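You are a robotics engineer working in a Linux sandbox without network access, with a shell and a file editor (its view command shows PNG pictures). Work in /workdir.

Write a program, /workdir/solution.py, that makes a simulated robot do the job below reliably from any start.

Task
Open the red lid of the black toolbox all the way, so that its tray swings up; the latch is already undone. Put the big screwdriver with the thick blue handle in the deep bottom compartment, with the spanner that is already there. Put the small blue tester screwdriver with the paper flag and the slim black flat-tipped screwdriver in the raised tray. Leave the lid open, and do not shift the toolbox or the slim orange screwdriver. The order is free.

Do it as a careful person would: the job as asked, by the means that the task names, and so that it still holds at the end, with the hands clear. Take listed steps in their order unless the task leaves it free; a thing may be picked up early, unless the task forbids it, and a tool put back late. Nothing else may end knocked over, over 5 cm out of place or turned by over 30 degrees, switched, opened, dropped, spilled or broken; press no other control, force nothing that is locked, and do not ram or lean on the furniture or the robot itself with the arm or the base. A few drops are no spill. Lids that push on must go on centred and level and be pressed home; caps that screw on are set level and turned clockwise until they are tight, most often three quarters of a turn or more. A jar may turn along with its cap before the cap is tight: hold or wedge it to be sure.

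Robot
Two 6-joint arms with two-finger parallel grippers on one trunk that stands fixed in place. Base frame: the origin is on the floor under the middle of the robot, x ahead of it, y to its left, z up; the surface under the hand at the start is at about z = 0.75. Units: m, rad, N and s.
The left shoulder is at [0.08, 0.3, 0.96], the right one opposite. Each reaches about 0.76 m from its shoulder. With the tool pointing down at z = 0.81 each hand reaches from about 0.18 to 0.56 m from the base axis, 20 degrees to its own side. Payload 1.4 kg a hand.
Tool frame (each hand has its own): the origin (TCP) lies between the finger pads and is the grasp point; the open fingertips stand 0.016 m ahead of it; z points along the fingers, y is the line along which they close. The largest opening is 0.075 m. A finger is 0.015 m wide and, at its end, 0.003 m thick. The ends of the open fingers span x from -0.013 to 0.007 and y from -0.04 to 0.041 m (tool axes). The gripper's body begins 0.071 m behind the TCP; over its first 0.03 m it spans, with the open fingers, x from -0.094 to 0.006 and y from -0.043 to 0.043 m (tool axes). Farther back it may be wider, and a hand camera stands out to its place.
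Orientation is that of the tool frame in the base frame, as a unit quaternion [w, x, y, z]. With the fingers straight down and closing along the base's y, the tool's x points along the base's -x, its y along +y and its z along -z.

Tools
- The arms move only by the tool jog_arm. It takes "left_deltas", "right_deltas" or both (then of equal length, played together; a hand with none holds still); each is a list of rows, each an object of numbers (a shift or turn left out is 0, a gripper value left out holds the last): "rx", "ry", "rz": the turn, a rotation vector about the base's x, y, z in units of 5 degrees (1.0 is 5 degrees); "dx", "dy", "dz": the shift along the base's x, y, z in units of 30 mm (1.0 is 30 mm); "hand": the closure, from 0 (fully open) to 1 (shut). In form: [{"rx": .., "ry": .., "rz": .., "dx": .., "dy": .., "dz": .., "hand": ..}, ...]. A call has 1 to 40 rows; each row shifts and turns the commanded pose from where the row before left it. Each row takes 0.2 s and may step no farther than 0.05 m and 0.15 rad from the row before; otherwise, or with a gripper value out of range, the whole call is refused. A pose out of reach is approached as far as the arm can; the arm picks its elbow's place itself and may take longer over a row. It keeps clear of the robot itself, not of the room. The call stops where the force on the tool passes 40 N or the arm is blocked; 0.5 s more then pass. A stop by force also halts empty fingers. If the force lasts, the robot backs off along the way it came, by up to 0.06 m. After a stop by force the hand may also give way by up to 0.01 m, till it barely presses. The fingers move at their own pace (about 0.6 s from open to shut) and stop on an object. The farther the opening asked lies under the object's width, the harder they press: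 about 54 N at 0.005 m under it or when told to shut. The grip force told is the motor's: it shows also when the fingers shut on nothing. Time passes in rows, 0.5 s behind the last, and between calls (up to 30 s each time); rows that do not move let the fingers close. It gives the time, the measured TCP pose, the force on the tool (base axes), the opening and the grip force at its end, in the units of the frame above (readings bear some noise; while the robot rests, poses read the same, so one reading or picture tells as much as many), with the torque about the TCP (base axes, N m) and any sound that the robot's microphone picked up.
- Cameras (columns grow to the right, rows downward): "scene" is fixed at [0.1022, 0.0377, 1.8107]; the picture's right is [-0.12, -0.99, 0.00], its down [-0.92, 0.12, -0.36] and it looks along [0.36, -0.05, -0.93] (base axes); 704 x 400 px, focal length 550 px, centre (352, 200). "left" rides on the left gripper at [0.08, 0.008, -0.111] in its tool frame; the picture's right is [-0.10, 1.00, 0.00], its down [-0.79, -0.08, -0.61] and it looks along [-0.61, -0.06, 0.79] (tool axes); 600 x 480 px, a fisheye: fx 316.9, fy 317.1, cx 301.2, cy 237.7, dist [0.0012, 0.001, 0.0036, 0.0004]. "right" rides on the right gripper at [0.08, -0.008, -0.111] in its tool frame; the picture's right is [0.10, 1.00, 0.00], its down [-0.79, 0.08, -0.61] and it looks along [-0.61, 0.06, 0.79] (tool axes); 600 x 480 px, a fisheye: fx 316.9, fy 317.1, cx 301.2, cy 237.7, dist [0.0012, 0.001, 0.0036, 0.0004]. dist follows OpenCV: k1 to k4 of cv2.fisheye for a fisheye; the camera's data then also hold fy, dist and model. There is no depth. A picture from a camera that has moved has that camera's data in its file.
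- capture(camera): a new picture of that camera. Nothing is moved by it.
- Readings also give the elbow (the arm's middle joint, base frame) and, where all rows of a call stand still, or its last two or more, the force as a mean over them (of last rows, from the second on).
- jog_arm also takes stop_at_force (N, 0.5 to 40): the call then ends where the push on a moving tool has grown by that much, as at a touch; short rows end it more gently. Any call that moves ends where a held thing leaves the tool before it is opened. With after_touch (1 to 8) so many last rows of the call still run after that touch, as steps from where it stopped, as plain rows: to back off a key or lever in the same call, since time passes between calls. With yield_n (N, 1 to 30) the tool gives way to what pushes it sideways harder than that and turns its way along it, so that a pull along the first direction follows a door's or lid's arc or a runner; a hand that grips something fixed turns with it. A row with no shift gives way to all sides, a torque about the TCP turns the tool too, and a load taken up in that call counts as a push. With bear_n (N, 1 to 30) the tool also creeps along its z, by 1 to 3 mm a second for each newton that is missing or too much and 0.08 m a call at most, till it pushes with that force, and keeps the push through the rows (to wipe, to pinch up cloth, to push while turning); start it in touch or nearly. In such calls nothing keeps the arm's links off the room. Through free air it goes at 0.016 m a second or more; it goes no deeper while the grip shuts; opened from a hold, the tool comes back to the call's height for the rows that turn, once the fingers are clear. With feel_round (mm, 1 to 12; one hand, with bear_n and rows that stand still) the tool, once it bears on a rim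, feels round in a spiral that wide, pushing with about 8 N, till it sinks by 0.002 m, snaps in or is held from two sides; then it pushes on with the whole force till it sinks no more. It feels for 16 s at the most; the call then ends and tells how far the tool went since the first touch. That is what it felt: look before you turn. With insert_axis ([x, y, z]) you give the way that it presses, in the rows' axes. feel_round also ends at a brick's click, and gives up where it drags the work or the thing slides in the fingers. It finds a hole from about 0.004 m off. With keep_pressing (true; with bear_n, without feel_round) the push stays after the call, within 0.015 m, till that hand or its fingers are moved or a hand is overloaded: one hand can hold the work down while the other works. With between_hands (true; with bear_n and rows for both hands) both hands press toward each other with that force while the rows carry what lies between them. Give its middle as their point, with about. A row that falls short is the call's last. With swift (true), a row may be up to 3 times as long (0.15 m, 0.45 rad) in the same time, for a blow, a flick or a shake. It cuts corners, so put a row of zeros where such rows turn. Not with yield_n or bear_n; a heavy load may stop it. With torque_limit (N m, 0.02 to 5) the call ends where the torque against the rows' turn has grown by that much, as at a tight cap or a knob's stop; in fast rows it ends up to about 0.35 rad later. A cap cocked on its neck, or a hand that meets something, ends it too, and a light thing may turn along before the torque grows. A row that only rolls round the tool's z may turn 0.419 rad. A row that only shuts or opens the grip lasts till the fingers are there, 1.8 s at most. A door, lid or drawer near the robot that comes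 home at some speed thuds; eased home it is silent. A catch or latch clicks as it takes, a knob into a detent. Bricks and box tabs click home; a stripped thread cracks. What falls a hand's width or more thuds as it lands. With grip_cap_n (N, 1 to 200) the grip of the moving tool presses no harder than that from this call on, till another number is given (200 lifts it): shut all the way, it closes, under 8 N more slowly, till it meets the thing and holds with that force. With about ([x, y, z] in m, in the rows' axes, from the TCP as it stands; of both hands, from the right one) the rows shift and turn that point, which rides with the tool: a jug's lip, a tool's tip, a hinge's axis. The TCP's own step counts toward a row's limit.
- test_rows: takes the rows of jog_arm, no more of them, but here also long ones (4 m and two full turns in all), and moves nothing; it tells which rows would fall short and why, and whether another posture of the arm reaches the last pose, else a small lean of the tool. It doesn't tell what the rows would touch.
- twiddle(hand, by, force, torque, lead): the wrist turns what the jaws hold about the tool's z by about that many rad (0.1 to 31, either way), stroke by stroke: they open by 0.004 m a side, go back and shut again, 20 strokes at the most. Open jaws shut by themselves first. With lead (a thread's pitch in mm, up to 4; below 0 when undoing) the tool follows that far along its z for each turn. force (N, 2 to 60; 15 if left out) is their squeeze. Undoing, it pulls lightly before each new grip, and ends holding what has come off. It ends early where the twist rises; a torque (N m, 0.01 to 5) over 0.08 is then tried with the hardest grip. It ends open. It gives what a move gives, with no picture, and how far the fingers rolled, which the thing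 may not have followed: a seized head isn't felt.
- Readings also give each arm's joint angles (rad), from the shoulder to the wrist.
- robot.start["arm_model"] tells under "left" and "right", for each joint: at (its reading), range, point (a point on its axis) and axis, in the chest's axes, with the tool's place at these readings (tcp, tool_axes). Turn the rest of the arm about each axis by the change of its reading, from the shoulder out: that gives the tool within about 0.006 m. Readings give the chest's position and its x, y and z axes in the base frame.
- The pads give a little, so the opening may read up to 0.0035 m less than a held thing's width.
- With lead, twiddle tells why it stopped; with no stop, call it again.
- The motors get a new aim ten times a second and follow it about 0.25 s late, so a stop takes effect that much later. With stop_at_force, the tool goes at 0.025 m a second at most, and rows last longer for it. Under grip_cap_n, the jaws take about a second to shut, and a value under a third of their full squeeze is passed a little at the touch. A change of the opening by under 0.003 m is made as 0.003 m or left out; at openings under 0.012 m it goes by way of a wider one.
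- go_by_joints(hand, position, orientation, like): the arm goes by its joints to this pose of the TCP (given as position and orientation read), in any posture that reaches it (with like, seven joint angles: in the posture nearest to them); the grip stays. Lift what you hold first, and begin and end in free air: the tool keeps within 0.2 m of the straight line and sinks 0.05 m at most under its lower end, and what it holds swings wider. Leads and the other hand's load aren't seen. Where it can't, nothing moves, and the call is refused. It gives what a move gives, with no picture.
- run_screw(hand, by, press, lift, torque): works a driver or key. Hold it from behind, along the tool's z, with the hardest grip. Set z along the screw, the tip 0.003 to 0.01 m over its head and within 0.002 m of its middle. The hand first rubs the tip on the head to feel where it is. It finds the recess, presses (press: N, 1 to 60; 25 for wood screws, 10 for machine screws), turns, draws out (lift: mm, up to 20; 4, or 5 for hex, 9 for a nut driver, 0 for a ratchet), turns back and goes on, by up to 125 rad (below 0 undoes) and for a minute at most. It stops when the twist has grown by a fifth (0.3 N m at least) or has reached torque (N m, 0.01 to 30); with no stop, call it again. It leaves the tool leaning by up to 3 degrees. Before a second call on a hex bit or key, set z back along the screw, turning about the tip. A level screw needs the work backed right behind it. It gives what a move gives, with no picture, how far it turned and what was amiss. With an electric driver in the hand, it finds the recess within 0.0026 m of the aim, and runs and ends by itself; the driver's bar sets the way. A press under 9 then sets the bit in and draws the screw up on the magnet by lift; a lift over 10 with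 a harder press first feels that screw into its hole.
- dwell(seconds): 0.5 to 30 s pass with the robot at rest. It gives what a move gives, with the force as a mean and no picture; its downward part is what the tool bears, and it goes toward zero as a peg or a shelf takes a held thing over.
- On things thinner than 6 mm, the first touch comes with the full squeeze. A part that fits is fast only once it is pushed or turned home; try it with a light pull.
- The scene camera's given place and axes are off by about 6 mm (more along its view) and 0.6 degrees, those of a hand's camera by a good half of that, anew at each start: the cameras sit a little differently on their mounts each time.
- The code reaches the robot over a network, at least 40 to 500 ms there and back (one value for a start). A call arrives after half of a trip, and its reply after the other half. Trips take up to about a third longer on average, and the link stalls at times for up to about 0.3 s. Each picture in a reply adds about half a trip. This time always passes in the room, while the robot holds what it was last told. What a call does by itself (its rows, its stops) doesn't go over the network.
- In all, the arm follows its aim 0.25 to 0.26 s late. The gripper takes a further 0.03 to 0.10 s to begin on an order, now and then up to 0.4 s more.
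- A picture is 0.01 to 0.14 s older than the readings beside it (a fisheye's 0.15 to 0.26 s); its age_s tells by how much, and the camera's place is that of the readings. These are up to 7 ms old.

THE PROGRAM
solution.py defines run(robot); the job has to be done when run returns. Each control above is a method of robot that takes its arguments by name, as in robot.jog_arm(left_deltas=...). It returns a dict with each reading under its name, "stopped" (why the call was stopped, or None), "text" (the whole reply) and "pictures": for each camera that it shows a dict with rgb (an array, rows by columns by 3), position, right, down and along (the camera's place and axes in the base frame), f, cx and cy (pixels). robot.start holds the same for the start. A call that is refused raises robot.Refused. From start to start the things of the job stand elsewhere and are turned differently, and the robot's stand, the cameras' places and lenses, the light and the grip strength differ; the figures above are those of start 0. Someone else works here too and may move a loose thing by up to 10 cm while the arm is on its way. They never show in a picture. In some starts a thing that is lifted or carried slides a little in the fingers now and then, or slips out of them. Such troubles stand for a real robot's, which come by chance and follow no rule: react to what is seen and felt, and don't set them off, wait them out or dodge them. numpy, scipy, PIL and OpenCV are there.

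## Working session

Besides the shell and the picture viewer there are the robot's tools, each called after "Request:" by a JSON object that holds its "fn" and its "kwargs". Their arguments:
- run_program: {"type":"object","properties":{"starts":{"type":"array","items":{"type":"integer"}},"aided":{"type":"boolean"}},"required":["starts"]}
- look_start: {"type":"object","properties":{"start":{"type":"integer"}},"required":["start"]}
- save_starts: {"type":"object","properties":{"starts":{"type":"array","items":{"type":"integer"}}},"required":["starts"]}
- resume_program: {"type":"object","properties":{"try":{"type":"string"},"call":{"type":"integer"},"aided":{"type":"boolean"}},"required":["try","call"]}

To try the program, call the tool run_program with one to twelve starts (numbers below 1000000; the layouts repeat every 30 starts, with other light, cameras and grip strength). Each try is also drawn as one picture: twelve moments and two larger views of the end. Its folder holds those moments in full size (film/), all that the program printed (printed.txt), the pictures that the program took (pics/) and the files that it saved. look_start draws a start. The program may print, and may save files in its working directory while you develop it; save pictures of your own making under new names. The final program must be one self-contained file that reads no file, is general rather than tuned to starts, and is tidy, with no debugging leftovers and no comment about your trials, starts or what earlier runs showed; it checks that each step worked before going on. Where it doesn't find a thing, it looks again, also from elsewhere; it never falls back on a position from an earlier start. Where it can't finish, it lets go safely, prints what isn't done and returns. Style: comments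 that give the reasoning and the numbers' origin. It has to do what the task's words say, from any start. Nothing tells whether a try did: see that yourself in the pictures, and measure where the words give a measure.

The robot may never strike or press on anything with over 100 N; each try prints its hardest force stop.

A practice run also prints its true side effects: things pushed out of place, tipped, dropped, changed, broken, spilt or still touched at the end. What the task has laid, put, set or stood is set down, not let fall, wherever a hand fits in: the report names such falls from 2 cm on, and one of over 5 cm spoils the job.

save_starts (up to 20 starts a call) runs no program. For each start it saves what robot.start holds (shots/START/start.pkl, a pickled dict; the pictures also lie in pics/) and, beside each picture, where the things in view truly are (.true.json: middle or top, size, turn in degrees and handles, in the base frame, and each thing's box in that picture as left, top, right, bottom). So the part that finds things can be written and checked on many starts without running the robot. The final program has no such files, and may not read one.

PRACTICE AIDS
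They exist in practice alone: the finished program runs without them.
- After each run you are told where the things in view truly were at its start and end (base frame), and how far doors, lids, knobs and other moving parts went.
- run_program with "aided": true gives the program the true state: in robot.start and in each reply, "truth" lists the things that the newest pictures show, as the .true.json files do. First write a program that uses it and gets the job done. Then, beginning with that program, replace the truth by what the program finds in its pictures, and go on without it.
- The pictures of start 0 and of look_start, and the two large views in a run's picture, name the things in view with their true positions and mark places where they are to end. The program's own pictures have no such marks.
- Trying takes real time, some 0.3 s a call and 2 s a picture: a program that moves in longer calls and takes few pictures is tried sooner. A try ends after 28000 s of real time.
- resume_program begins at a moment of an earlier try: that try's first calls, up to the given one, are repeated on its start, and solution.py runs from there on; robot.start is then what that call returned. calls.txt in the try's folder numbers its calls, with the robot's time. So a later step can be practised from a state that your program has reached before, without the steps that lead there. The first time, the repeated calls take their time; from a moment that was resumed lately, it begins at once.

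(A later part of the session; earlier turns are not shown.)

View /workdir/pics/m0.png

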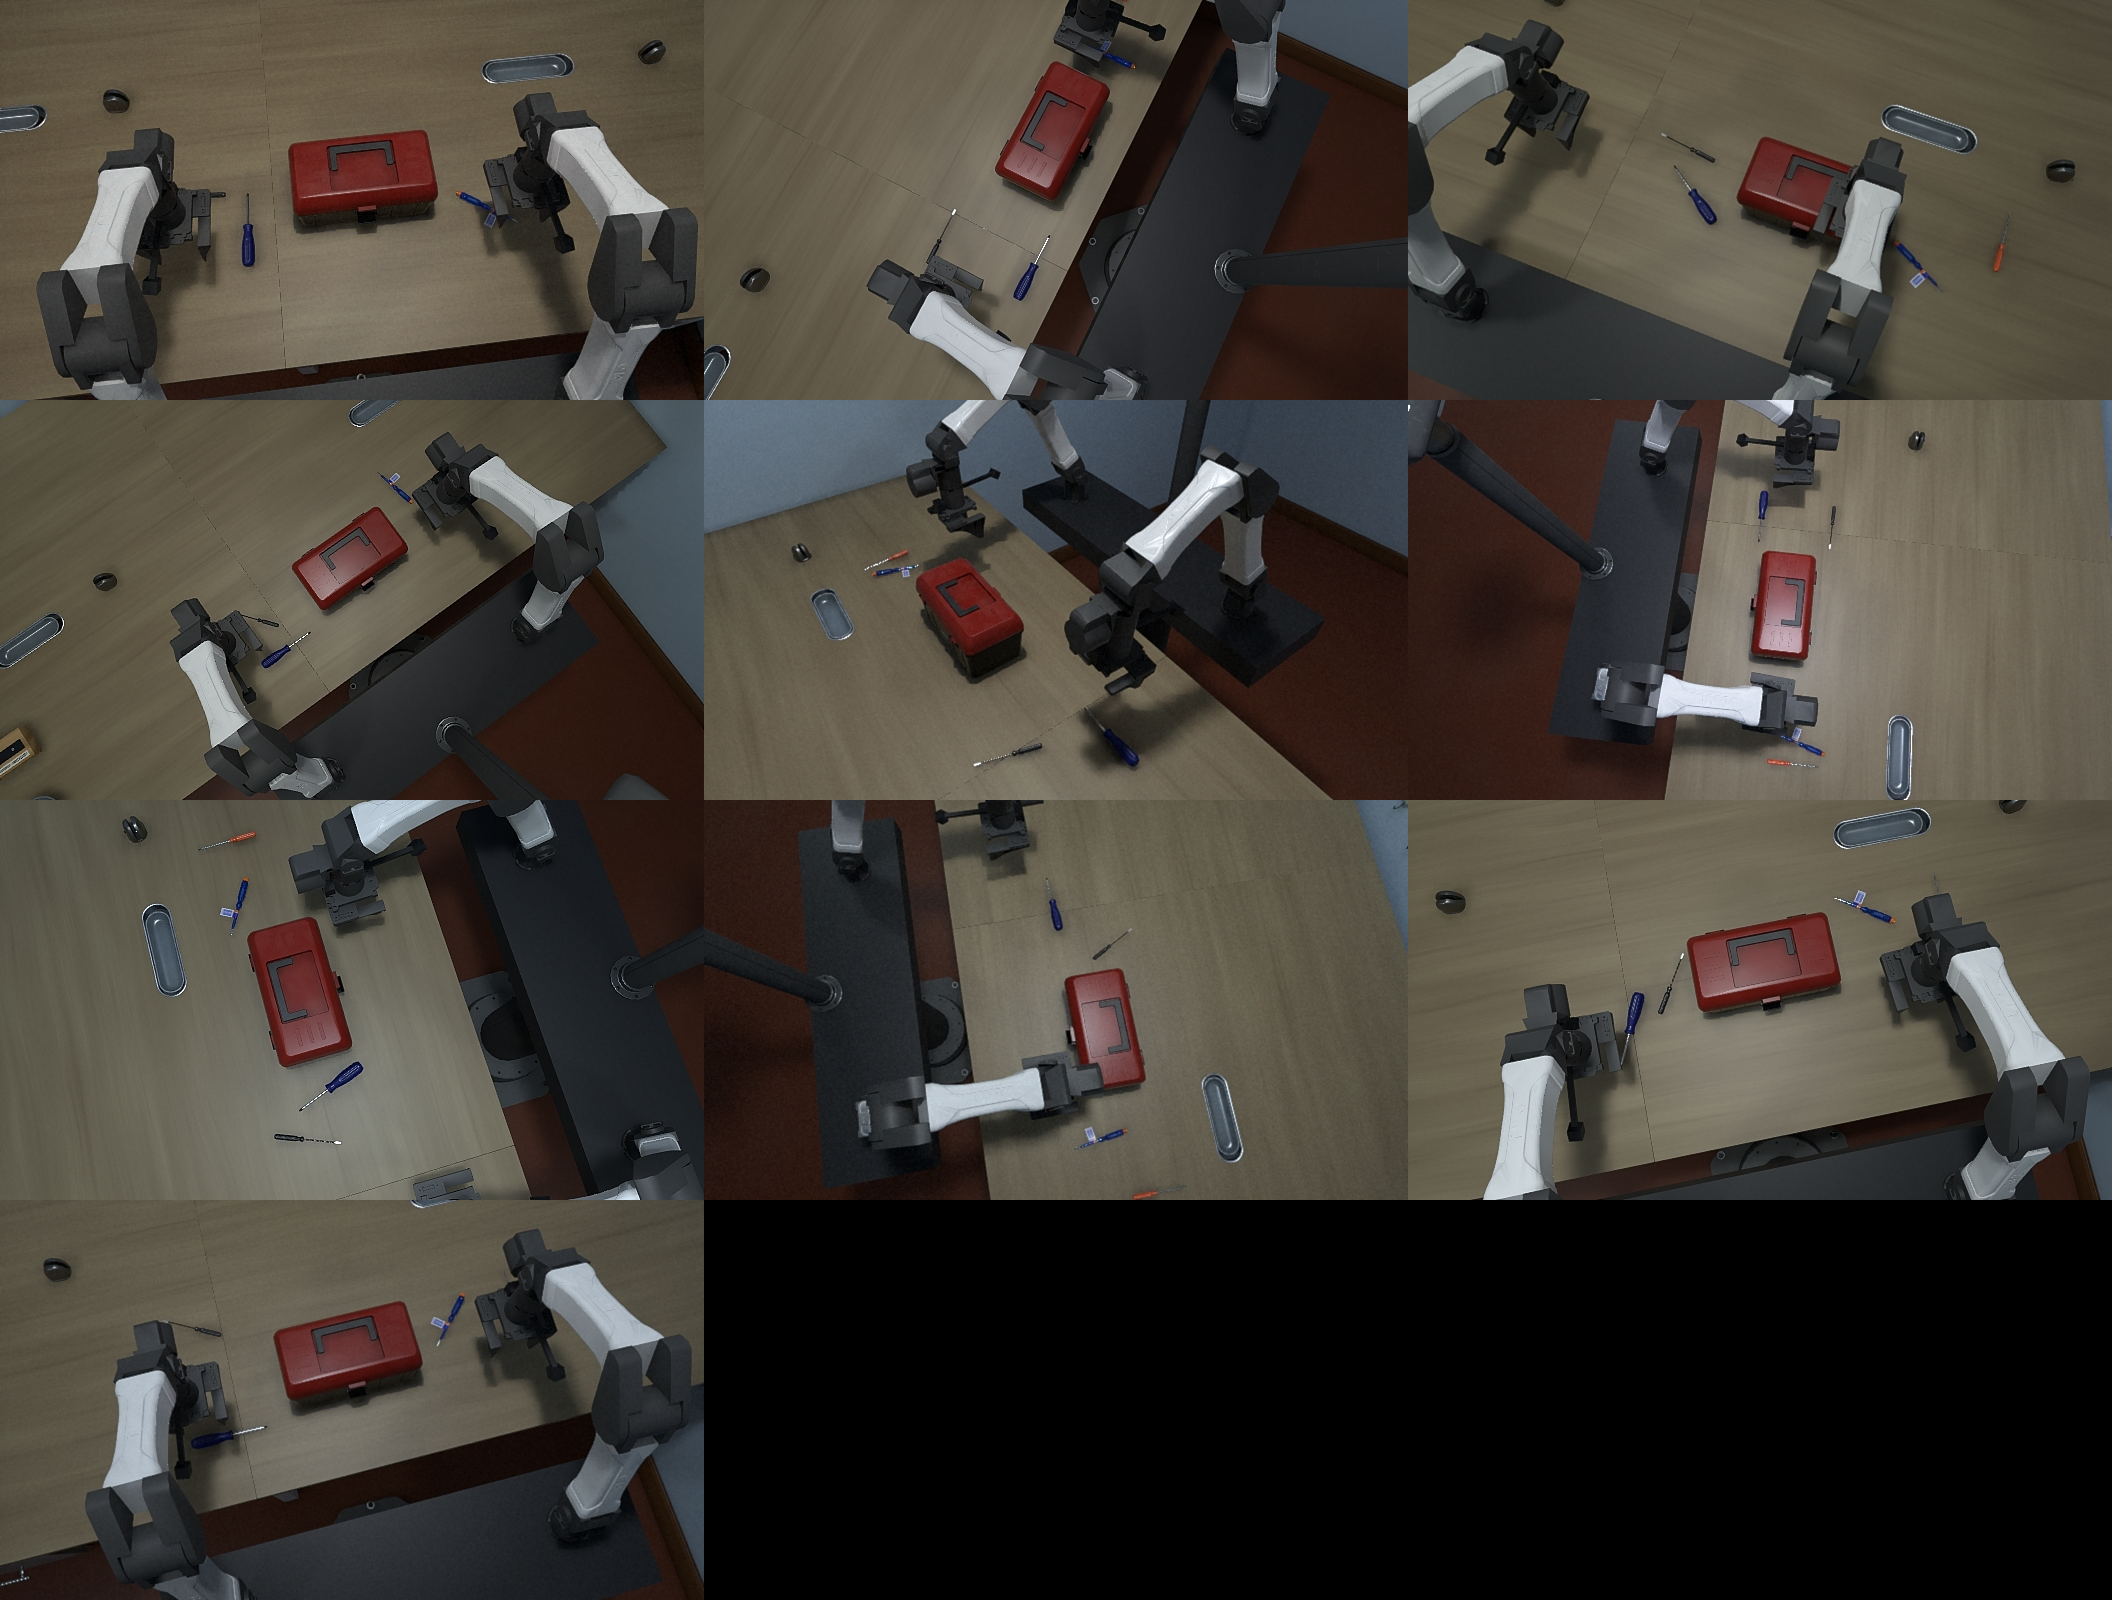

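View /workdir/pics/m1.png

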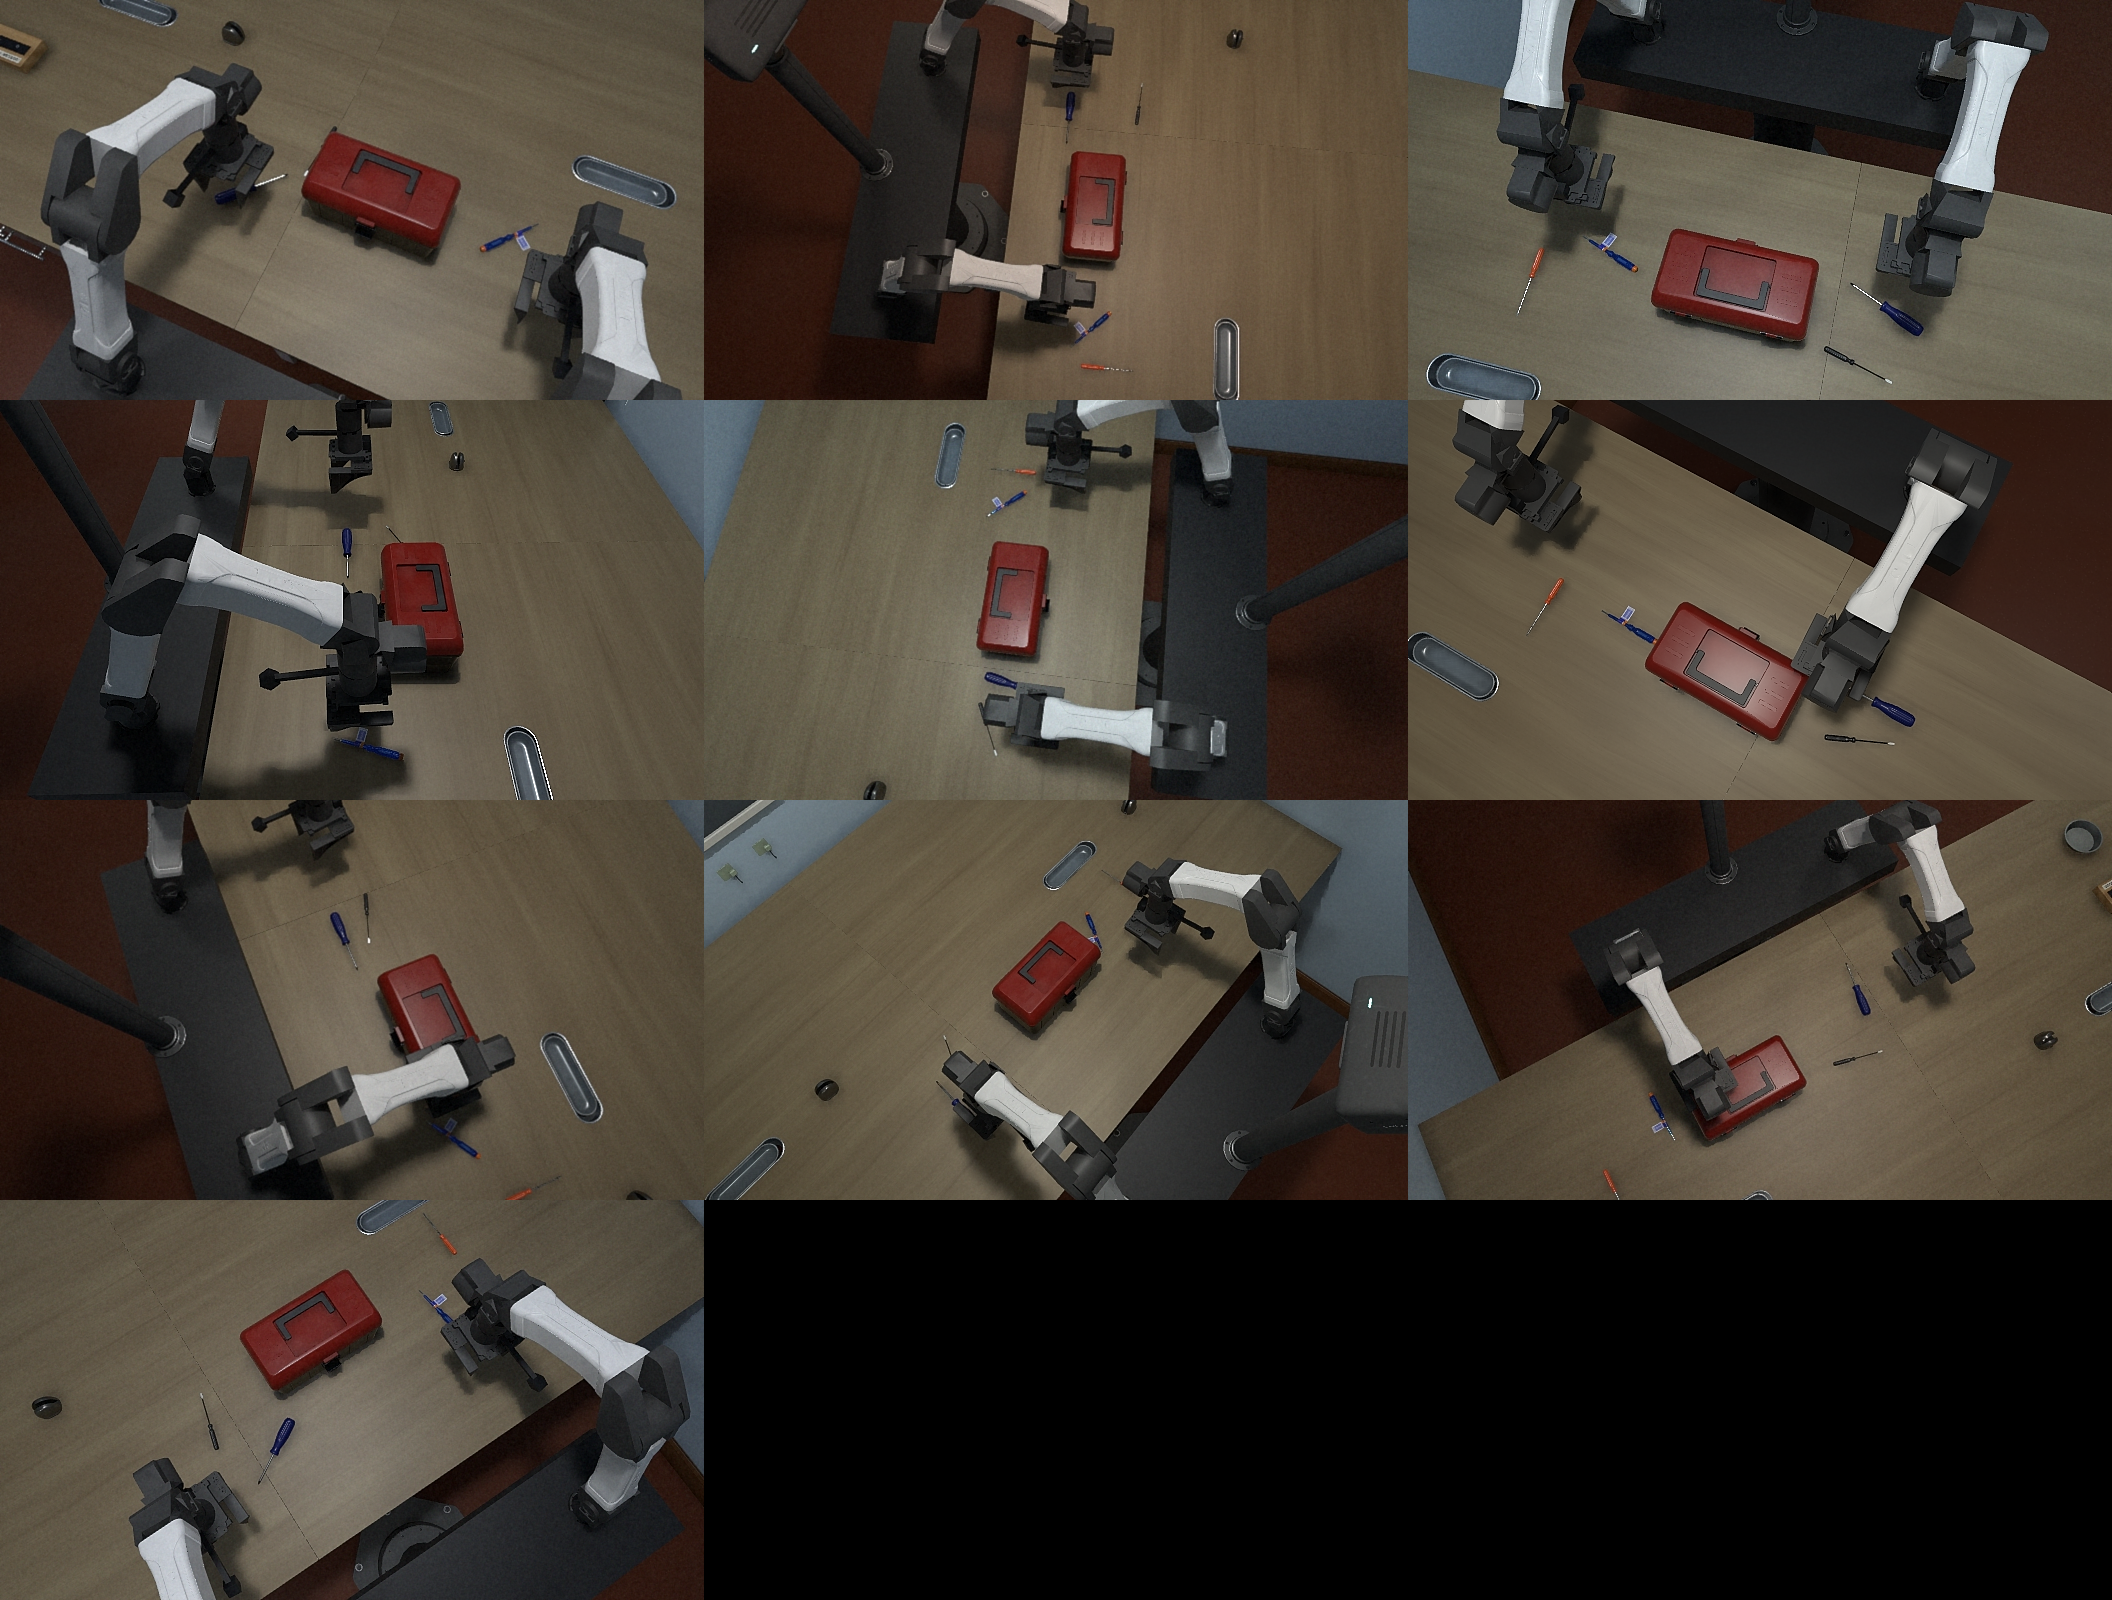

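View /workdir/pics/m2.png

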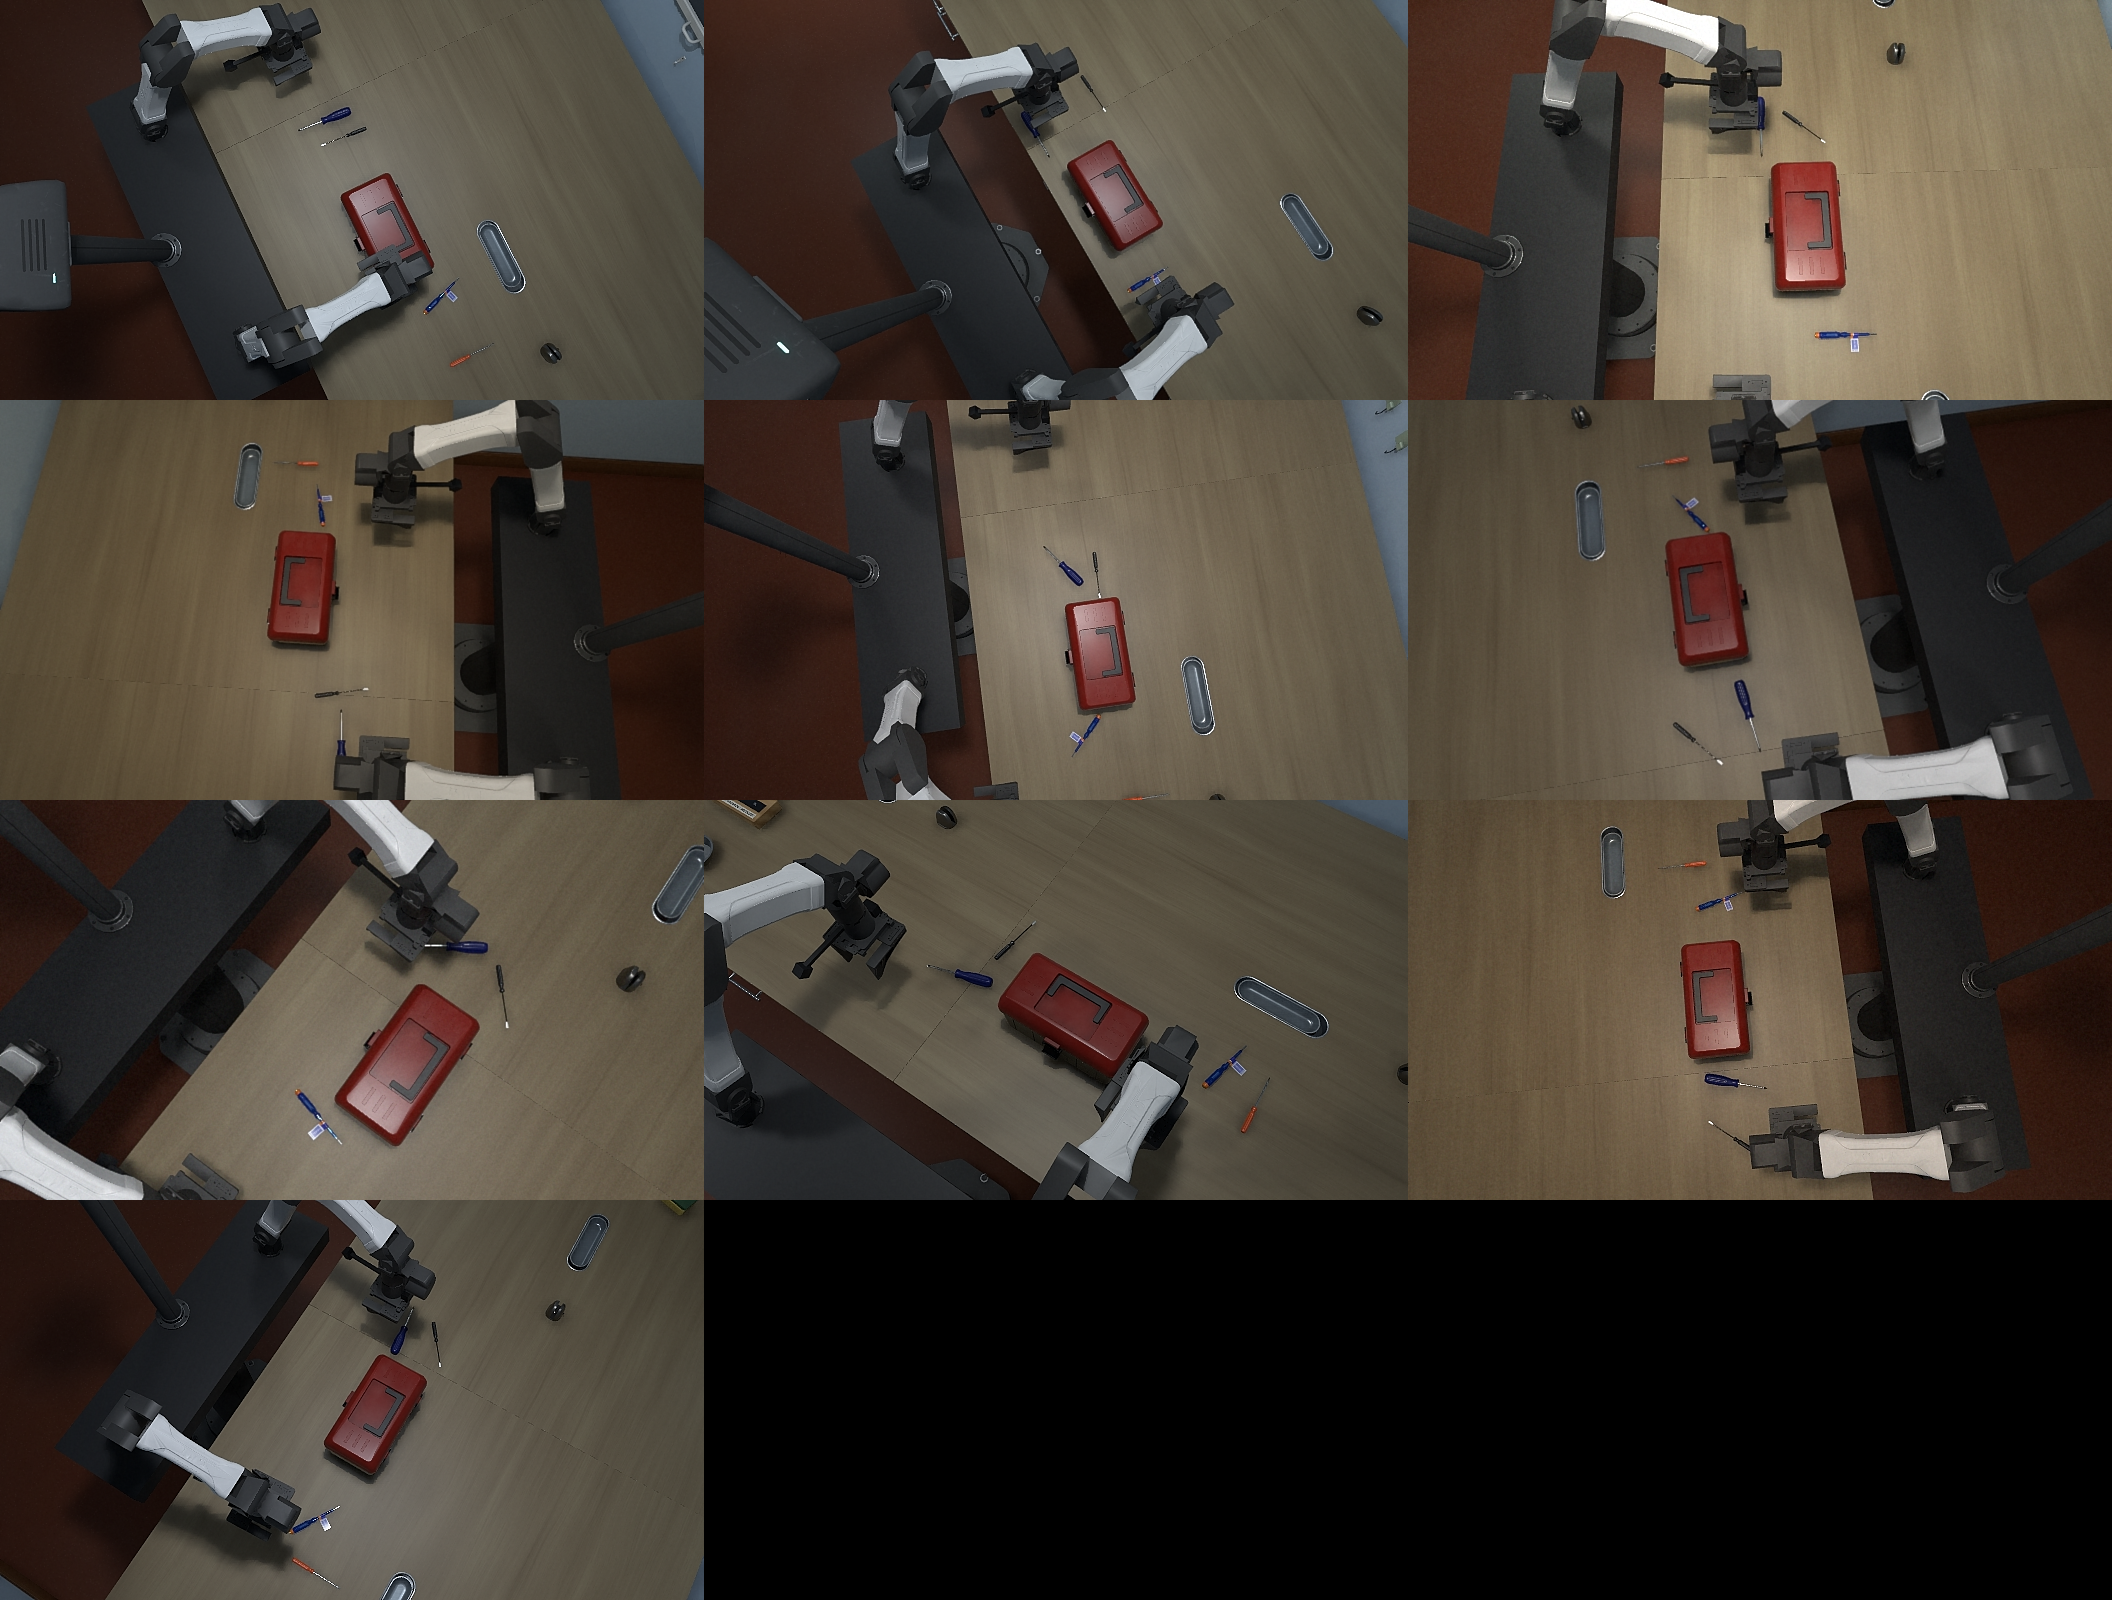

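```bash
cd /workdir; cat > tools/truth_table.py <<'E'
import json,glob,pickle
import numpy as np
for s in range(30):
    T={}
    for c in ['scene','left','right']:
        for t in json.load(open(f'shots/{s}/pics/000_{c}.true.json'))['things']:
            T.setdefault(t['name'],t)
    def f(n):
        t=T.get(n)
        if not t: return '   --   '
        c=t['centre']; return f"({c[0]:.3f},{c[1]:6.3f}) {t.get('yaw',0):5.0f}"
    S=pickle.load(open(f'shots/{s}/start.pkl','rb'))
    p=S['pictures']['scene']
    if s>=23: print(s, 'lid',f('toolbox lid'),'| big',f('big cross-head screwdriver'),'| tes',f('mains tester screwdriver'),'| flat',f('slim flat screwdriver'),'| or',f('slim cross-head screwdriver'))
    print(s,'   cam',p['position'],p['along'],p['f'],p['rgb'].shape,S['left_position'],S['right_position'],S['chest position'],S['pictures']['left']['f'])
E
python3 tools/truth_table.py
```

```text
0    cam [0.1022 0.0377 1.8107] [ 0.3606 -0.0451 -0.9316] 549.5 (400, 704, 3) [0.3994, 0.3025, 0.8849] [0.3971, -0.303, 0.8837] [0.0, -0.0001, 0.9601] 316.9
1    cam [0.2693 0.1761 1.8452] [ 0.0723 -0.1422 -0.9872] 484.0 (400, 704, 3) [0.3963, 0.3015, 0.8859] [0.3947, -0.2996, 0.8843] [-0.0, -0.0, 0.9601] 316.9
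2    cam [ 0.149  -0.2326  1.8684] [ 0.2707  0.1052 -0.9569] 549.5 (400, 704, 3) [0.3968, 0.2998, 0.8857] [0.3973, -0.2996, 0.8847] [-0.0001, 0.0001, 0.9601] 316.9
3    cam [0.293  0.0648 1.8817] [ 0.0779 -0.0552 -0.9954] 408.2 (400, 704, 3) [0.3999, 0.3012, 0.8861] [0.3934, -0.3025, 0.8844] [-0.0001, 0.0, 0.96] 316.9
4    cam [0.8227 0.6658 1.5703] [-0.4239 -0.5992 -0.6792] 460.5 (400, 704, 3) [0.3935, 0.2972, 0.8888] [0.3975, -0.3034, 0.8847] [0.0, 0.0, 0.96] 316.9
5    cam [ 0.4149 -0.2833  1.8954] [-0.0228  0.2125 -0.9769] 413.8 (400, 704, 3) [0.3972, 0.3029, 0.8855] [0.3978, -0.2993, 0.8842] [0.0001, 0.0001, 0.9599] 316.9
6    cam [0.5618 0.0868 1.9062] [-0.0562 -0.1939 -0.9794] 549.5 (400, 704, 3) [0.3979, 0.3006, 0.8857] [0.3992, -0.3007, 0.8847] [0.0, -0.0, 0.9599] 316.9
7    cam [ 0.4467 -0.2943  1.8633] [ 0.0311  0.1821 -0.9828] 436.9 (400, 704, 3) [0.3965, 0.3029, 0.8857] [0.3981, -0.299, 0.8849] [-0.0, 0.0, 0.9601] 316.9
8    cam [0.3187 0.0147 1.8718] [ 0.1326 -0.0259 -0.9908] 549.5 (400, 704, 3) [0.394, 0.2996, 0.887] [0.3981, -0.2995, 0.8842] [-0.0, 0.0, 0.96] 316.9
9    cam [0.1355 0.0857 1.8362] [ 0.2431 -0.0607 -0.9681] 526.7 (400, 704, 3) [0.3933, 0.3005, 0.8908] [0.3961, -0.3027, 0.8844] [-0.0001, 0.0001, 0.96] 316.9
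10    cam [ 0.1198 -0.0821  1.7832] [ 0.3697  0.1652 -0.9143] 549.5 (400, 704, 3) [0.3982, 0.2994, 0.8846] [0.3976, -0.2994, 0.8841] [-0.0, 0.0001, 0.9601] 316.9
11    cam [ 0.4764 -0.4374  2.2058] [-0.0289  0.2708 -0.9622] 549.5 (400, 704, 3) [0.3979, 0.2999, 0.8854] [0.3977, -0.3004, 0.8844] [-0.0002, 0.0, 0.9599] 316.9
12    cam [0.7569 0.0961 1.7933] [-0.3589 -0.0819 -0.9298] 542.7 (400, 704, 3) [0.3976, 0.2998, 0.8847] [0.399, -0.303, 0.8846] [0.0001, -0.0002, 0.96] 316.9
13    cam [ 0.4207 -0.6233  1.5989] [ 0.012   0.6038 -0.797 ] 452.8 (400, 704, 3) [0.3943, 0.297, 0.8876] [0.3961, -0.3033, 0.8838] [-0.0002, 0.0, 0.96] 316.9
14    cam [0.401  0.2812 1.8834] [ 0.0291 -0.2481 -0.9683] 434.2 (400, 704, 3) [0.3971, 0.3005, 0.8854] [0.3975, -0.3005, 0.8846] [0.0, 0.0001, 0.96] 316.9
15    cam [0.5896 0.2537 1.8598] [-0.1866 -0.1042 -0.9769] 549.5 (400, 704, 3) [0.3966, 0.301, 0.8864] [0.3977, -0.3005, 0.8855] [0.0001, -0.0001, 0.96] 316.9
16    cam [ 0.2525 -0.334   1.85  ] [ 0.1011  0.2497 -0.963 ] 483.9 (400, 704, 3) [0.3938, 0.3004, 0.8913] [0.3986, -0.301, 0.8855] [0.0001, 0.0002, 0.96] 316.9
17    cam [0.1584 0.3968 2.1173] [ 0.2594 -0.2975 -0.9188] 549.5 (400, 704, 3) [0.3938, 0.303, 0.8893] [0.3971, -0.3028, 0.8846] [-0.0, -0.0001, 0.96] 316.9
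18    cam [ 0.6475 -0.273   2.1903] [-0.2299  0.1309 -0.9644] 549.5 (400, 704, 3) [0.3991, 0.2994, 0.8855] [0.3979, -0.299, 0.8846] [-0.0, 0.0001, 0.96] 316.9
19    cam [0.3248 0.0664 1.8129] [ 0.1665 -0.1077 -0.9801] 483.9 (400, 704, 3) [0.3979, 0.3006, 0.8855] [0.3976, -0.3021, 0.8846] [-0.0001, 0.0001, 0.9601] 316.9
20    cam [ 0.3714 -0.204   2.2674] [ 0.0419  0.0874 -0.9953] 549.5 (400, 704, 3) [0.398, 0.3023, 0.8847] [0.3932, -0.3033, 0.8847] [-0.0001, -0.0001, 0.96] 316.9
21    cam [ 0.2807 -0.0643  1.8809] [ 0.0749  0.1317 -0.9885] 387.1 (400, 704, 3) [0.394, 0.3003, 0.8875] [0.3978, -0.302, 0.8844] [-0.0001, -0.0, 0.9599] 316.9
22    cam [ 0.4745 -0.1931  1.8085] [ 0.0093  0.2972 -0.9548] 466.1 (400, 704, 3) [0.3977, 0.2992, 0.8849] [0.3986, -0.3032, 0.8846] [0.0, 0.0002, 0.9598] 316.9
23 lid (0.649,-0.100)     0 | big (0.531, 0.264)   -86 | tes (0.635,-0.371)   -78 | flat (0.539, 0.145)  -169 | or (0.718,-0.500)     0
23    cam [0.5162 0.2121 1.8623] [ 0.0156 -0.2631 -0.9647] 430.2 (400, 704, 3) [0.3985, 0.3015, 0.8857] [0.3977, -0.2997, 0.8846] [-0.0001, -0.0002, 0.9599] 316.9
24 lid (0.539,-0.298)     0 | big (0.481,-0.036)   126 | tes (0.475,-0.516)  -133 | flat (0.576,-0.077)   -92 | or (0.608,-0.698)     0
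24    cam [ 0.4373 -0.293   1.9475] [ 0.0201  0.1339 -0.9908] 421.8 (400, 704, 3) [0.3986, 0.2995, 0.8854] [0.2, -0.6236, 0.8824] [0.0, -0.0001, 0.96] 316.9
25 lid (0.589,-0.079)     0 | big (0.538, 0.174)    99 | tes (0.605,-0.328)   -56 | flat (0.656, 0.213)   132 | or (0.658,-0.479)     0
25    cam [0.5235 0.2278 1.826 ] [-0.0442 -0.2703 -0.9618] 476.6 (400, 704, 3) [0.3971, 0.2975, 0.8847] [0.3969, -0.2995, 0.8839] [0.0001, -0.0, 0.96] 316.9
26 lid (0.589, 0.101)     0 | big (0.521, 0.367)  -147 | tes (0.510,-0.076)   -13 | flat (0.670, 0.344)   -49 | or (0.658,-0.299)     0
26    cam [ 0.589  -0.0608  1.8467] [-0.1485  0.1993 -0.9686] 549.5 (400, 704, 3) [0.3993, 0.2984, 0.8846] [0.3978, -0.3029, 0.8843] [0.0, -0.0, 0.9601] 316.9
27 lid (0.552,-0.100)     0 | big (0.526, 0.182)   105 | tes (0.659,-0.411)   -15 | flat (0.669, 0.128)    -9 | or (0.621,-0.500)     0
27    cam [ 0.1942 -0.3008  1.85  ] [ 0.3319  0.2214 -0.917 ] 549.5 (400, 704, 3) [0.3966, 0.3003, 0.8854] [0.3983, -0.3008, 0.8845] [0.0, -0.0002, 0.96] 316.9
28 lid (0.589,-0.020)     0 | big (0.562, 0.184)   165 | tes (0.564,-0.307)  -163 | flat (0.585, 0.312)   -38 | or (0.658,-0.420)     0
28    cam [0.5023 0.1753 1.8516] [-0.0168 -0.173  -0.9848] 425.7 (400, 704, 3) [0.3975, 0.3032, 0.8858] [0.3981, -0.3029, 0.8847] [-0.0001, 0.0001, 0.9602] 316.9
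29 lid (0.539, 0.042)     0 | big (0.476, 0.313)    98 | tes (0.537,-0.251)    59 | flat (0.574, 0.323)   -54 | or (0.608,-0.358)     0
29    cam [ 0.6973 -0.3282  2.1367] [-0.164   0.2706 -0.9486] 549.5 (400, 704, 3) [0.3941, 0.2991, 0.888] [0.3979, -0.2977, 0.8842] [-0.0, 0.0001, 0.9601] 316.9
```

```bash
cd /workdir; cat > tools/base.py <<'E'
import numpy as np, cv2, pickle, json, time
from scipy.spatial.transform import Rotation as Rot
np.set_printoptions(precision=4, suppress=True, linewidth=160)
def quat2R(q): return Rot.from_quat([q[1],q[2],q[3],q[0]]).as_matrix()
def R2quat(R):
    q=Rot.from_matrix(R).as_quat(); return [float(q[3]),float(q[0]),float(q[1]),float(q[2])]
def rv(v): return Rot.from_rotvec(v).as_matrix()
def Rx(d): return rv([np.radians(d),0,0])
def Ry(d): return rv([0,np.radians(d),0])
def Rz(d): return rv([0,0,np.radians(d)])
DOWN=np.diag([-1.,1,-1])
class Dev:
    def __init__(s,robot):
        s.r=robot; s.last=robot.start; s.log=[]
        s.cmd={h:s.pose(h) for h in ('left','right')}
    def pose(s,h):
        return np.array(s.last[h+'_position']),quat2R(s.last[h+'_orientation'])
    def rows(s,h,way,step=0.03,turn=0.12,hand=None):
        p,R=s.cmd[h]; out=[]
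        for (q,Q) in way:
            q=np.array(q,float)
            d=q-p; w=Rot.from_matrix(Q@R.T).as_rotvec()
            n=max(1,int(np.ceil(max(np.linalg.norm(d)/step,np.linalg.norm(w)/turn))))
            for i in range(n):
                r=dict(zip(('dx','dy','dz','rx','ry','rz'),map(float,np.r_[d/n/0.03,np.degrees(w/n)/5])))
                if hand is not None: r['hand']=hand
                out.append(r)
            p,R=q,Q
        s.cmd[h]=(p,R)
        return out
    def go(s,h,way,step=0.03,turn=0.12,hand=None,**kw):
        rows=s.rows(h,way,step,turn,hand)
        for i in range(0,len(rows),40):
            s.last=s.r.jog_arm(**{h+'_deltas':rows[i:i+40]},**kw)
            if s.last['stopped']: print('STOP',s.last['stopped']); break
        s.tell(h)
    def tell(s,h):
        p,R=s.pose(h); c,C=s.cmd[h]
        print(h,'t',s.last['time_s'],'cmd',c,'err mm',(p-c)*1e3,'deg',np.degrees(Rot.from_matrix(R@C.T).as_rotvec()),'F',s.last[h+'_force'],'w',s.last[h+'_gripper_width'],s.last[h+'_joint angles'],list(s.last['pictures']))
    def snap(s,cam):
        r=s.r.capture(camera=cam); s.log.append(r); return r
    def save(s,name='log.pkl'): pickle.dump(s.log,open(name,'wb'))
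E
cat > tools/e1.py <<'E'
def run(robot):
    d=Dev(robot)
    T={t['name']:t for t in robot.start['truth']['things']} if isinstance(robot.start['truth'],dict) else {t['name']:t for t in robot.start['truth']}
    b=np.array(T['toolbox']['centre'])
    h='right'
    p,R=d.cmd[h]
    d.go(h,[(p,R)]); print(d.last['text']); print(d.last.keys())
    d.go(h,[(p,R)])
    d.go(h,[(p+[0,0,0.05],R)])
    d.go(h,[(p+[0,0,0.05],R)])
    d.go(h,[([b[0]-0.2,b[1],0.92],R)])
    r=d.snap(h); print(r['text'],r.keys())
    d.go(h,[([b[0]-0.12,b[1],0.86],Ry(-20)@R)])
    d.snap(h)
    d.go(h,[([b[0]-0.12,b[1],0.83],Ry(-45)@R)])
    d.snap(h)
    d.snap('scene')
    d.go(h,[([b[0]-0.12,b[1]-0.08,0.83],Rz(30)@Ry(-45)@R)])
    d.snap(h)
    h='left'
    p,R=d.cmd[h]
    d.go(h,[(p+[0,0,0.03],R),([b[0]-0.08,b[1]+0.21,0.84],Rz(-70)@Ry(-40)@R)])
    d.snap(h)
    d.save()
E
cat tools/base.py tools/e1.py > solution.py
```

```text
(no output)
```

Request:
{"fn": "run_program", "kwargs": {"starts": [0], "aided": true}}

```text
start 0: the program ran to its end; ended at 19 s after 15 calls; force stops 0; side effects: toolbox lid was not taken as far as it goes; picture: runs/004_start0/film.png
truly, at the start (base frame, m): toolbox lid middle [0.539, -0.033, 0.871], turned to -0.0 degrees (shut 0.0, open 120.0); big cross-head screwdriver middle [0.484, 0.204, 0.76], turned -2.0 degrees; mains tester screwdriver middle [0.473, -0.285, 0.756], turned -125.0 degrees; toolbox tray inside top [0.546, -0.058, 0.834], turned -90.0 degrees; slim flat screwdriver middle [0.571, 0.314, 0.755], turned 85.0 degrees; tester flag label middle [0.446, -0.289, 0.754], turned to 4.0 degrees (shut 0.0, open 170.0); slim cross-head screwdriver middle [0.608, -0.433, 0.755], turned 0.0 degrees; toolbox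 latch middle [0.462, -0.033, 0.81], turned to 160.0 degrees (shut 0.0, open 160.0); toolbox handle middle [0.568, -0.033, 0.88], turned to -0.0 degrees (shut 0.0, open 90.0); toolbox middle [0.536, -0.033, 0.797], turned -90.0 degrees
truly, at the end (base frame, m): toolbox lid middle [0.539, -0.033, 0.871], turned to -0.0 degrees (shut 0.0, open 120.0); big cross-head screwdriver middle [0.484, 0.204, 0.76], turned -2.0 degrees; mains tester screwdriver middle [0.473, -0.285, 0.756], turned -125.0 degrees; toolbox tray inside top [0.546, -0.058, 0.834], turned -90.0 degrees; slim flat screwdriver middle [0.571, 0.314, 0.755], turned 85.0 degrees; toolbox latch middle [0.462, -0.033, 0.81], turned to 160.0 degrees (shut 0.0, open 160.0); toolbox middle [0.536, -0.033, 0.797], turned -90.0 degrees; toolbox handle middle [0.568, -0.033, 0.88], turned to -0.0 degrees (shut 0.0, open 90.0); tester flag label middle [0.446, -0.289, 0.754], turned to 4.0 degrees (shut 0.0, open 170.0); slim cross-head screwdriver middle [0.608, -0.433, 0.755], turned 0.0 degrees
truly, parts that move: toolbox lid turns from 0 (shut) to 120 (open) degrees: -0 at the start, -0 to -0 on the way, -0 at the end; tester flag label turns from 0 (shut) to 170 (open) degrees: 4 at the start, 4 to 4 on the way, 4 at the end; toolbox latch turns from 0 (shut) to 160 (open) degrees: 160 at the start, 160 to 160 on the way, 160 at the end; toolbox handle turns from 0 (shut) to 90 (open) degrees: -0 at the start, -0 to -0 on the way, -0 at the end; toolbox tray turns from 0 (shut) to 120 (open) degrees: -0 at the start, -0 to -0 on the way, -0 at the end
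578, -0.003]
left_elbow: [0.1988, 0.3, 1.196]
right_position: [0.3971, -0.3033, 0.8837]
right_orientation: [0.0, 0.0, 1.0, -0.004]
right_force: [-0.5, -0.1, 0.2]
right_mean force: [0.23, 0.0, 0.03]
right_wrist_torque: [-0.01, 0.0, 0.02]
right_gripper_width: 0.0749
right_gripper_force: 0.0
right_joint angles: [-0.005, 0.468, 0.0, 1.63, 1.044, 1.578, -0.005]
right_elbow: [0.1989, -0.3008, 1.1961]
right joints allow a turn about the tool's z of: [2.094, -2.094]
chest position: [0.0, -0.0001, 0.9601]
chest axes: [[1.0, 0.0, 0.0], [0.0, 1.0, 0.0], [0.0, 0.0, 1.0]]
dict_keys(['stopped', 'text', 'time_s', 'left_position', 'left_orientation', 'left_force', 'left_mean force', 'left_wrist_torque', 'left_gripper_width', 'left_gripper_force', 'left_joint angles', 'left_elbow', 'right_position', 'right_orientation', 'right_force', 'right_mean force', 'right_wrist_torque', 'right_gripper_width', 'right_gripper_force', 'right_joint angles', 'right_elbow', "right joints allow a turn about the tool's z of", 'chest position', 'chest axes', 'truth', 'pictures'])
right t 1.9 cmd [ 0.3971 -0.303   0.8837] err mm [ 0.  -0.3  0. ] deg [0. 0. 0.] F [0.9, 0.0, -0.1] w 0.0749 [-0.005, 0.468, 0.0, 1.63, 1.044, 1.578, -0.005] []
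right t 3.1 cmd [ 0.3971 -0.303   0.9337] err mm [-2.3 -0.1 -4.6] deg [ 0.1146  0.8021 -0.0032] F [-0.2, -0.3, -2.4] w 0.0749 [-0.005, 0.438, 0.0, 1.494, 1.223, 1.578, -0.005] []
right t 4.2 cmd [ 0.3971 -0.303   0.9337] err mm [-2.4 -0.2 -4.6] deg [ 0.1146  0.8021 -0.0032] F [0.0, -0.5, -1.3] w 0.0749 [-0.005, 0.438, 0.0, 1.494, 1.223, 1.578, -0.005] []
right t 7.0 cmd [ 0.336 -0.033  0.92 ] err mm [-0.3  1.2  2.9] deg [ 0.6875 -0.1132  0.3442] F [0.0, 0.5, -0.1] w 0.0749 [0.698, 0.581, 0.0, 1.3, 1.257, 1.569, 0.693] []
taken dict_keys(['stopped', 'text', 'taken', 'truth', 'pictures'])
right t 9.2 cmd [ 0.416 -0.033  0.86 ] err mm [-0.6  2.4  4.6] deg [ 0.676  -0.2822  0.0847] F [3.8, 2.5, 1.0] w 0.0749 [0.67, 0.604, 0.0, 1.491, 0.763, 1.784, 0.642] []
right t 11.4 cmd [ 0.416 -0.033  0.83 ] err mm [ 0.2 -0.9 -6.3] deg [-0.3712  0.8018 -0.0912] F [3.4, 3.6, -0.8] w 0.0749 [0.778, 0.487, 0.0, 2.002, 0.054, 2.093, 0.616] []
right t 14.3 cmd [ 0.416 -0.113  0.83 ] err mm [-0.1  0.9 -3.6] deg [-0.3015  0.568  -0.412 ] F [2.2, 0.9, -1.2] w 0.0749 [0.482, 0.283, 0.0, 2.347, -0.264, 1.553, -0.026] []
left t 18.6 cmd [0.456 0.177 0.84 ] err mm [3.1 1.3 4.2] deg [ 0.3429 -0.6516  0.5892] F [-0.2, 0.2, 1.7] w 0.0749 [0.143, 0.429, 0.0, 1.937, 0.368, 0.976, -0.944] []
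```

```bash
cd /workdir; ls -R runs/004_start0; cat runs/004_start0/printed.txt | head -20; cat runs/004_start0/calls.txt; python3 -c "
from PIL import Image
import glob
fs=sorted(f for f in glob.glob('runs/004_start0/pics/*.png') if '000_' not in f)
W=Image.new('RGB',(600*3,480*2))
for i,f in enumerate(fs): W.paste(Image.open(f).point(lambda v:255*(v/255)**0.6),((i%3)*600,(i//3)*480))
W.save('pics/a.png')
"
```

```text
runs/004_start0:
calls.txt
film
film.png
log.pkl
pics
printed.txt
solution.py

runs/004_start0/film:
00_0s.png
01_0s.png
02_7s.png
03_7s.png
04_7s.png
05_12s.png
06_12s.png
07_19s.png
08_19s.png
09_19s.png
10_19s.png
11_19s.png

runs/004_start0/pics:
000_left.json
000_left.png
000_right.json
000_right.png
000_scene.json
000_scene.png
007_right.json
007_right.png
009_right.json
009_right.png
011_right.json
011_right.png
012_scene.json
012_scene.png
014_right.json
014_right.png
017_left.json
017_left.png
right t 0.9 cmd [ 0.3971 -0.303   0.8837] err mm [ 0.  -0.3  0. ] deg [0. 0. 0.] F [-0.5, -0.1, 0.2] w 0.0749 [-0.005, 0.468, 0.0, 1.63, 1.044, 1.578, -0.005] []
time_s: 0.9
left_position: [0.3994, 0.3027, 0.8849]
left_orientation: [0.005, 0.0, 1.0, 0.004]
left_force: [0.8, 1.2, -0.3]
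left_mean force: [0.1, 0.22, 0.05]
left_wrist_torque: [-0.01, 0.01, 0.02]
left_gripper_width: 0.0749
left_gripper_force: 0.0
left_joint angles: [-0.003, 0.466, 0.0, 1.627, 1.038, 1.578, -0.003]
left_elbow: [0.1988, 0.3, 1.196]
right_position: [0.3971, -0.3033, 0.8837]
right_orientation: [0.0, 0.0, 1.0, -0.004]
right_force: [-0.5, -0.1, 0.2]
right_mean force: [0.23, 0.0, 0.03]
right_wrist_torque: [-0.01, 0.0, 0.02]
right_gripper_width: 0.0749
right_gripper_force: 0.0
right_joint angles: [-0.005, 0.468, 0.0, 1.63, 1.044, 1.578, -0.005]
right_elbow: [0.1989, -0.3008, 1.1961]
1 0.9 s jog_arm
2 1.9 s jog_arm
3 3.1 s jog_arm
4 4.2 s jog_arm
5 7.0 s jog_arm
6 7.3 s capture
7 9.2 s jog_arm
8 9.5 s capture
9 11.4 s jog_arm
10 11.8 s capture
11 12.3 s capture
12 14.3 s jog_arm
13 14.7 s capture
14 18.6 s jog_arm
15 19.0 s capture
```

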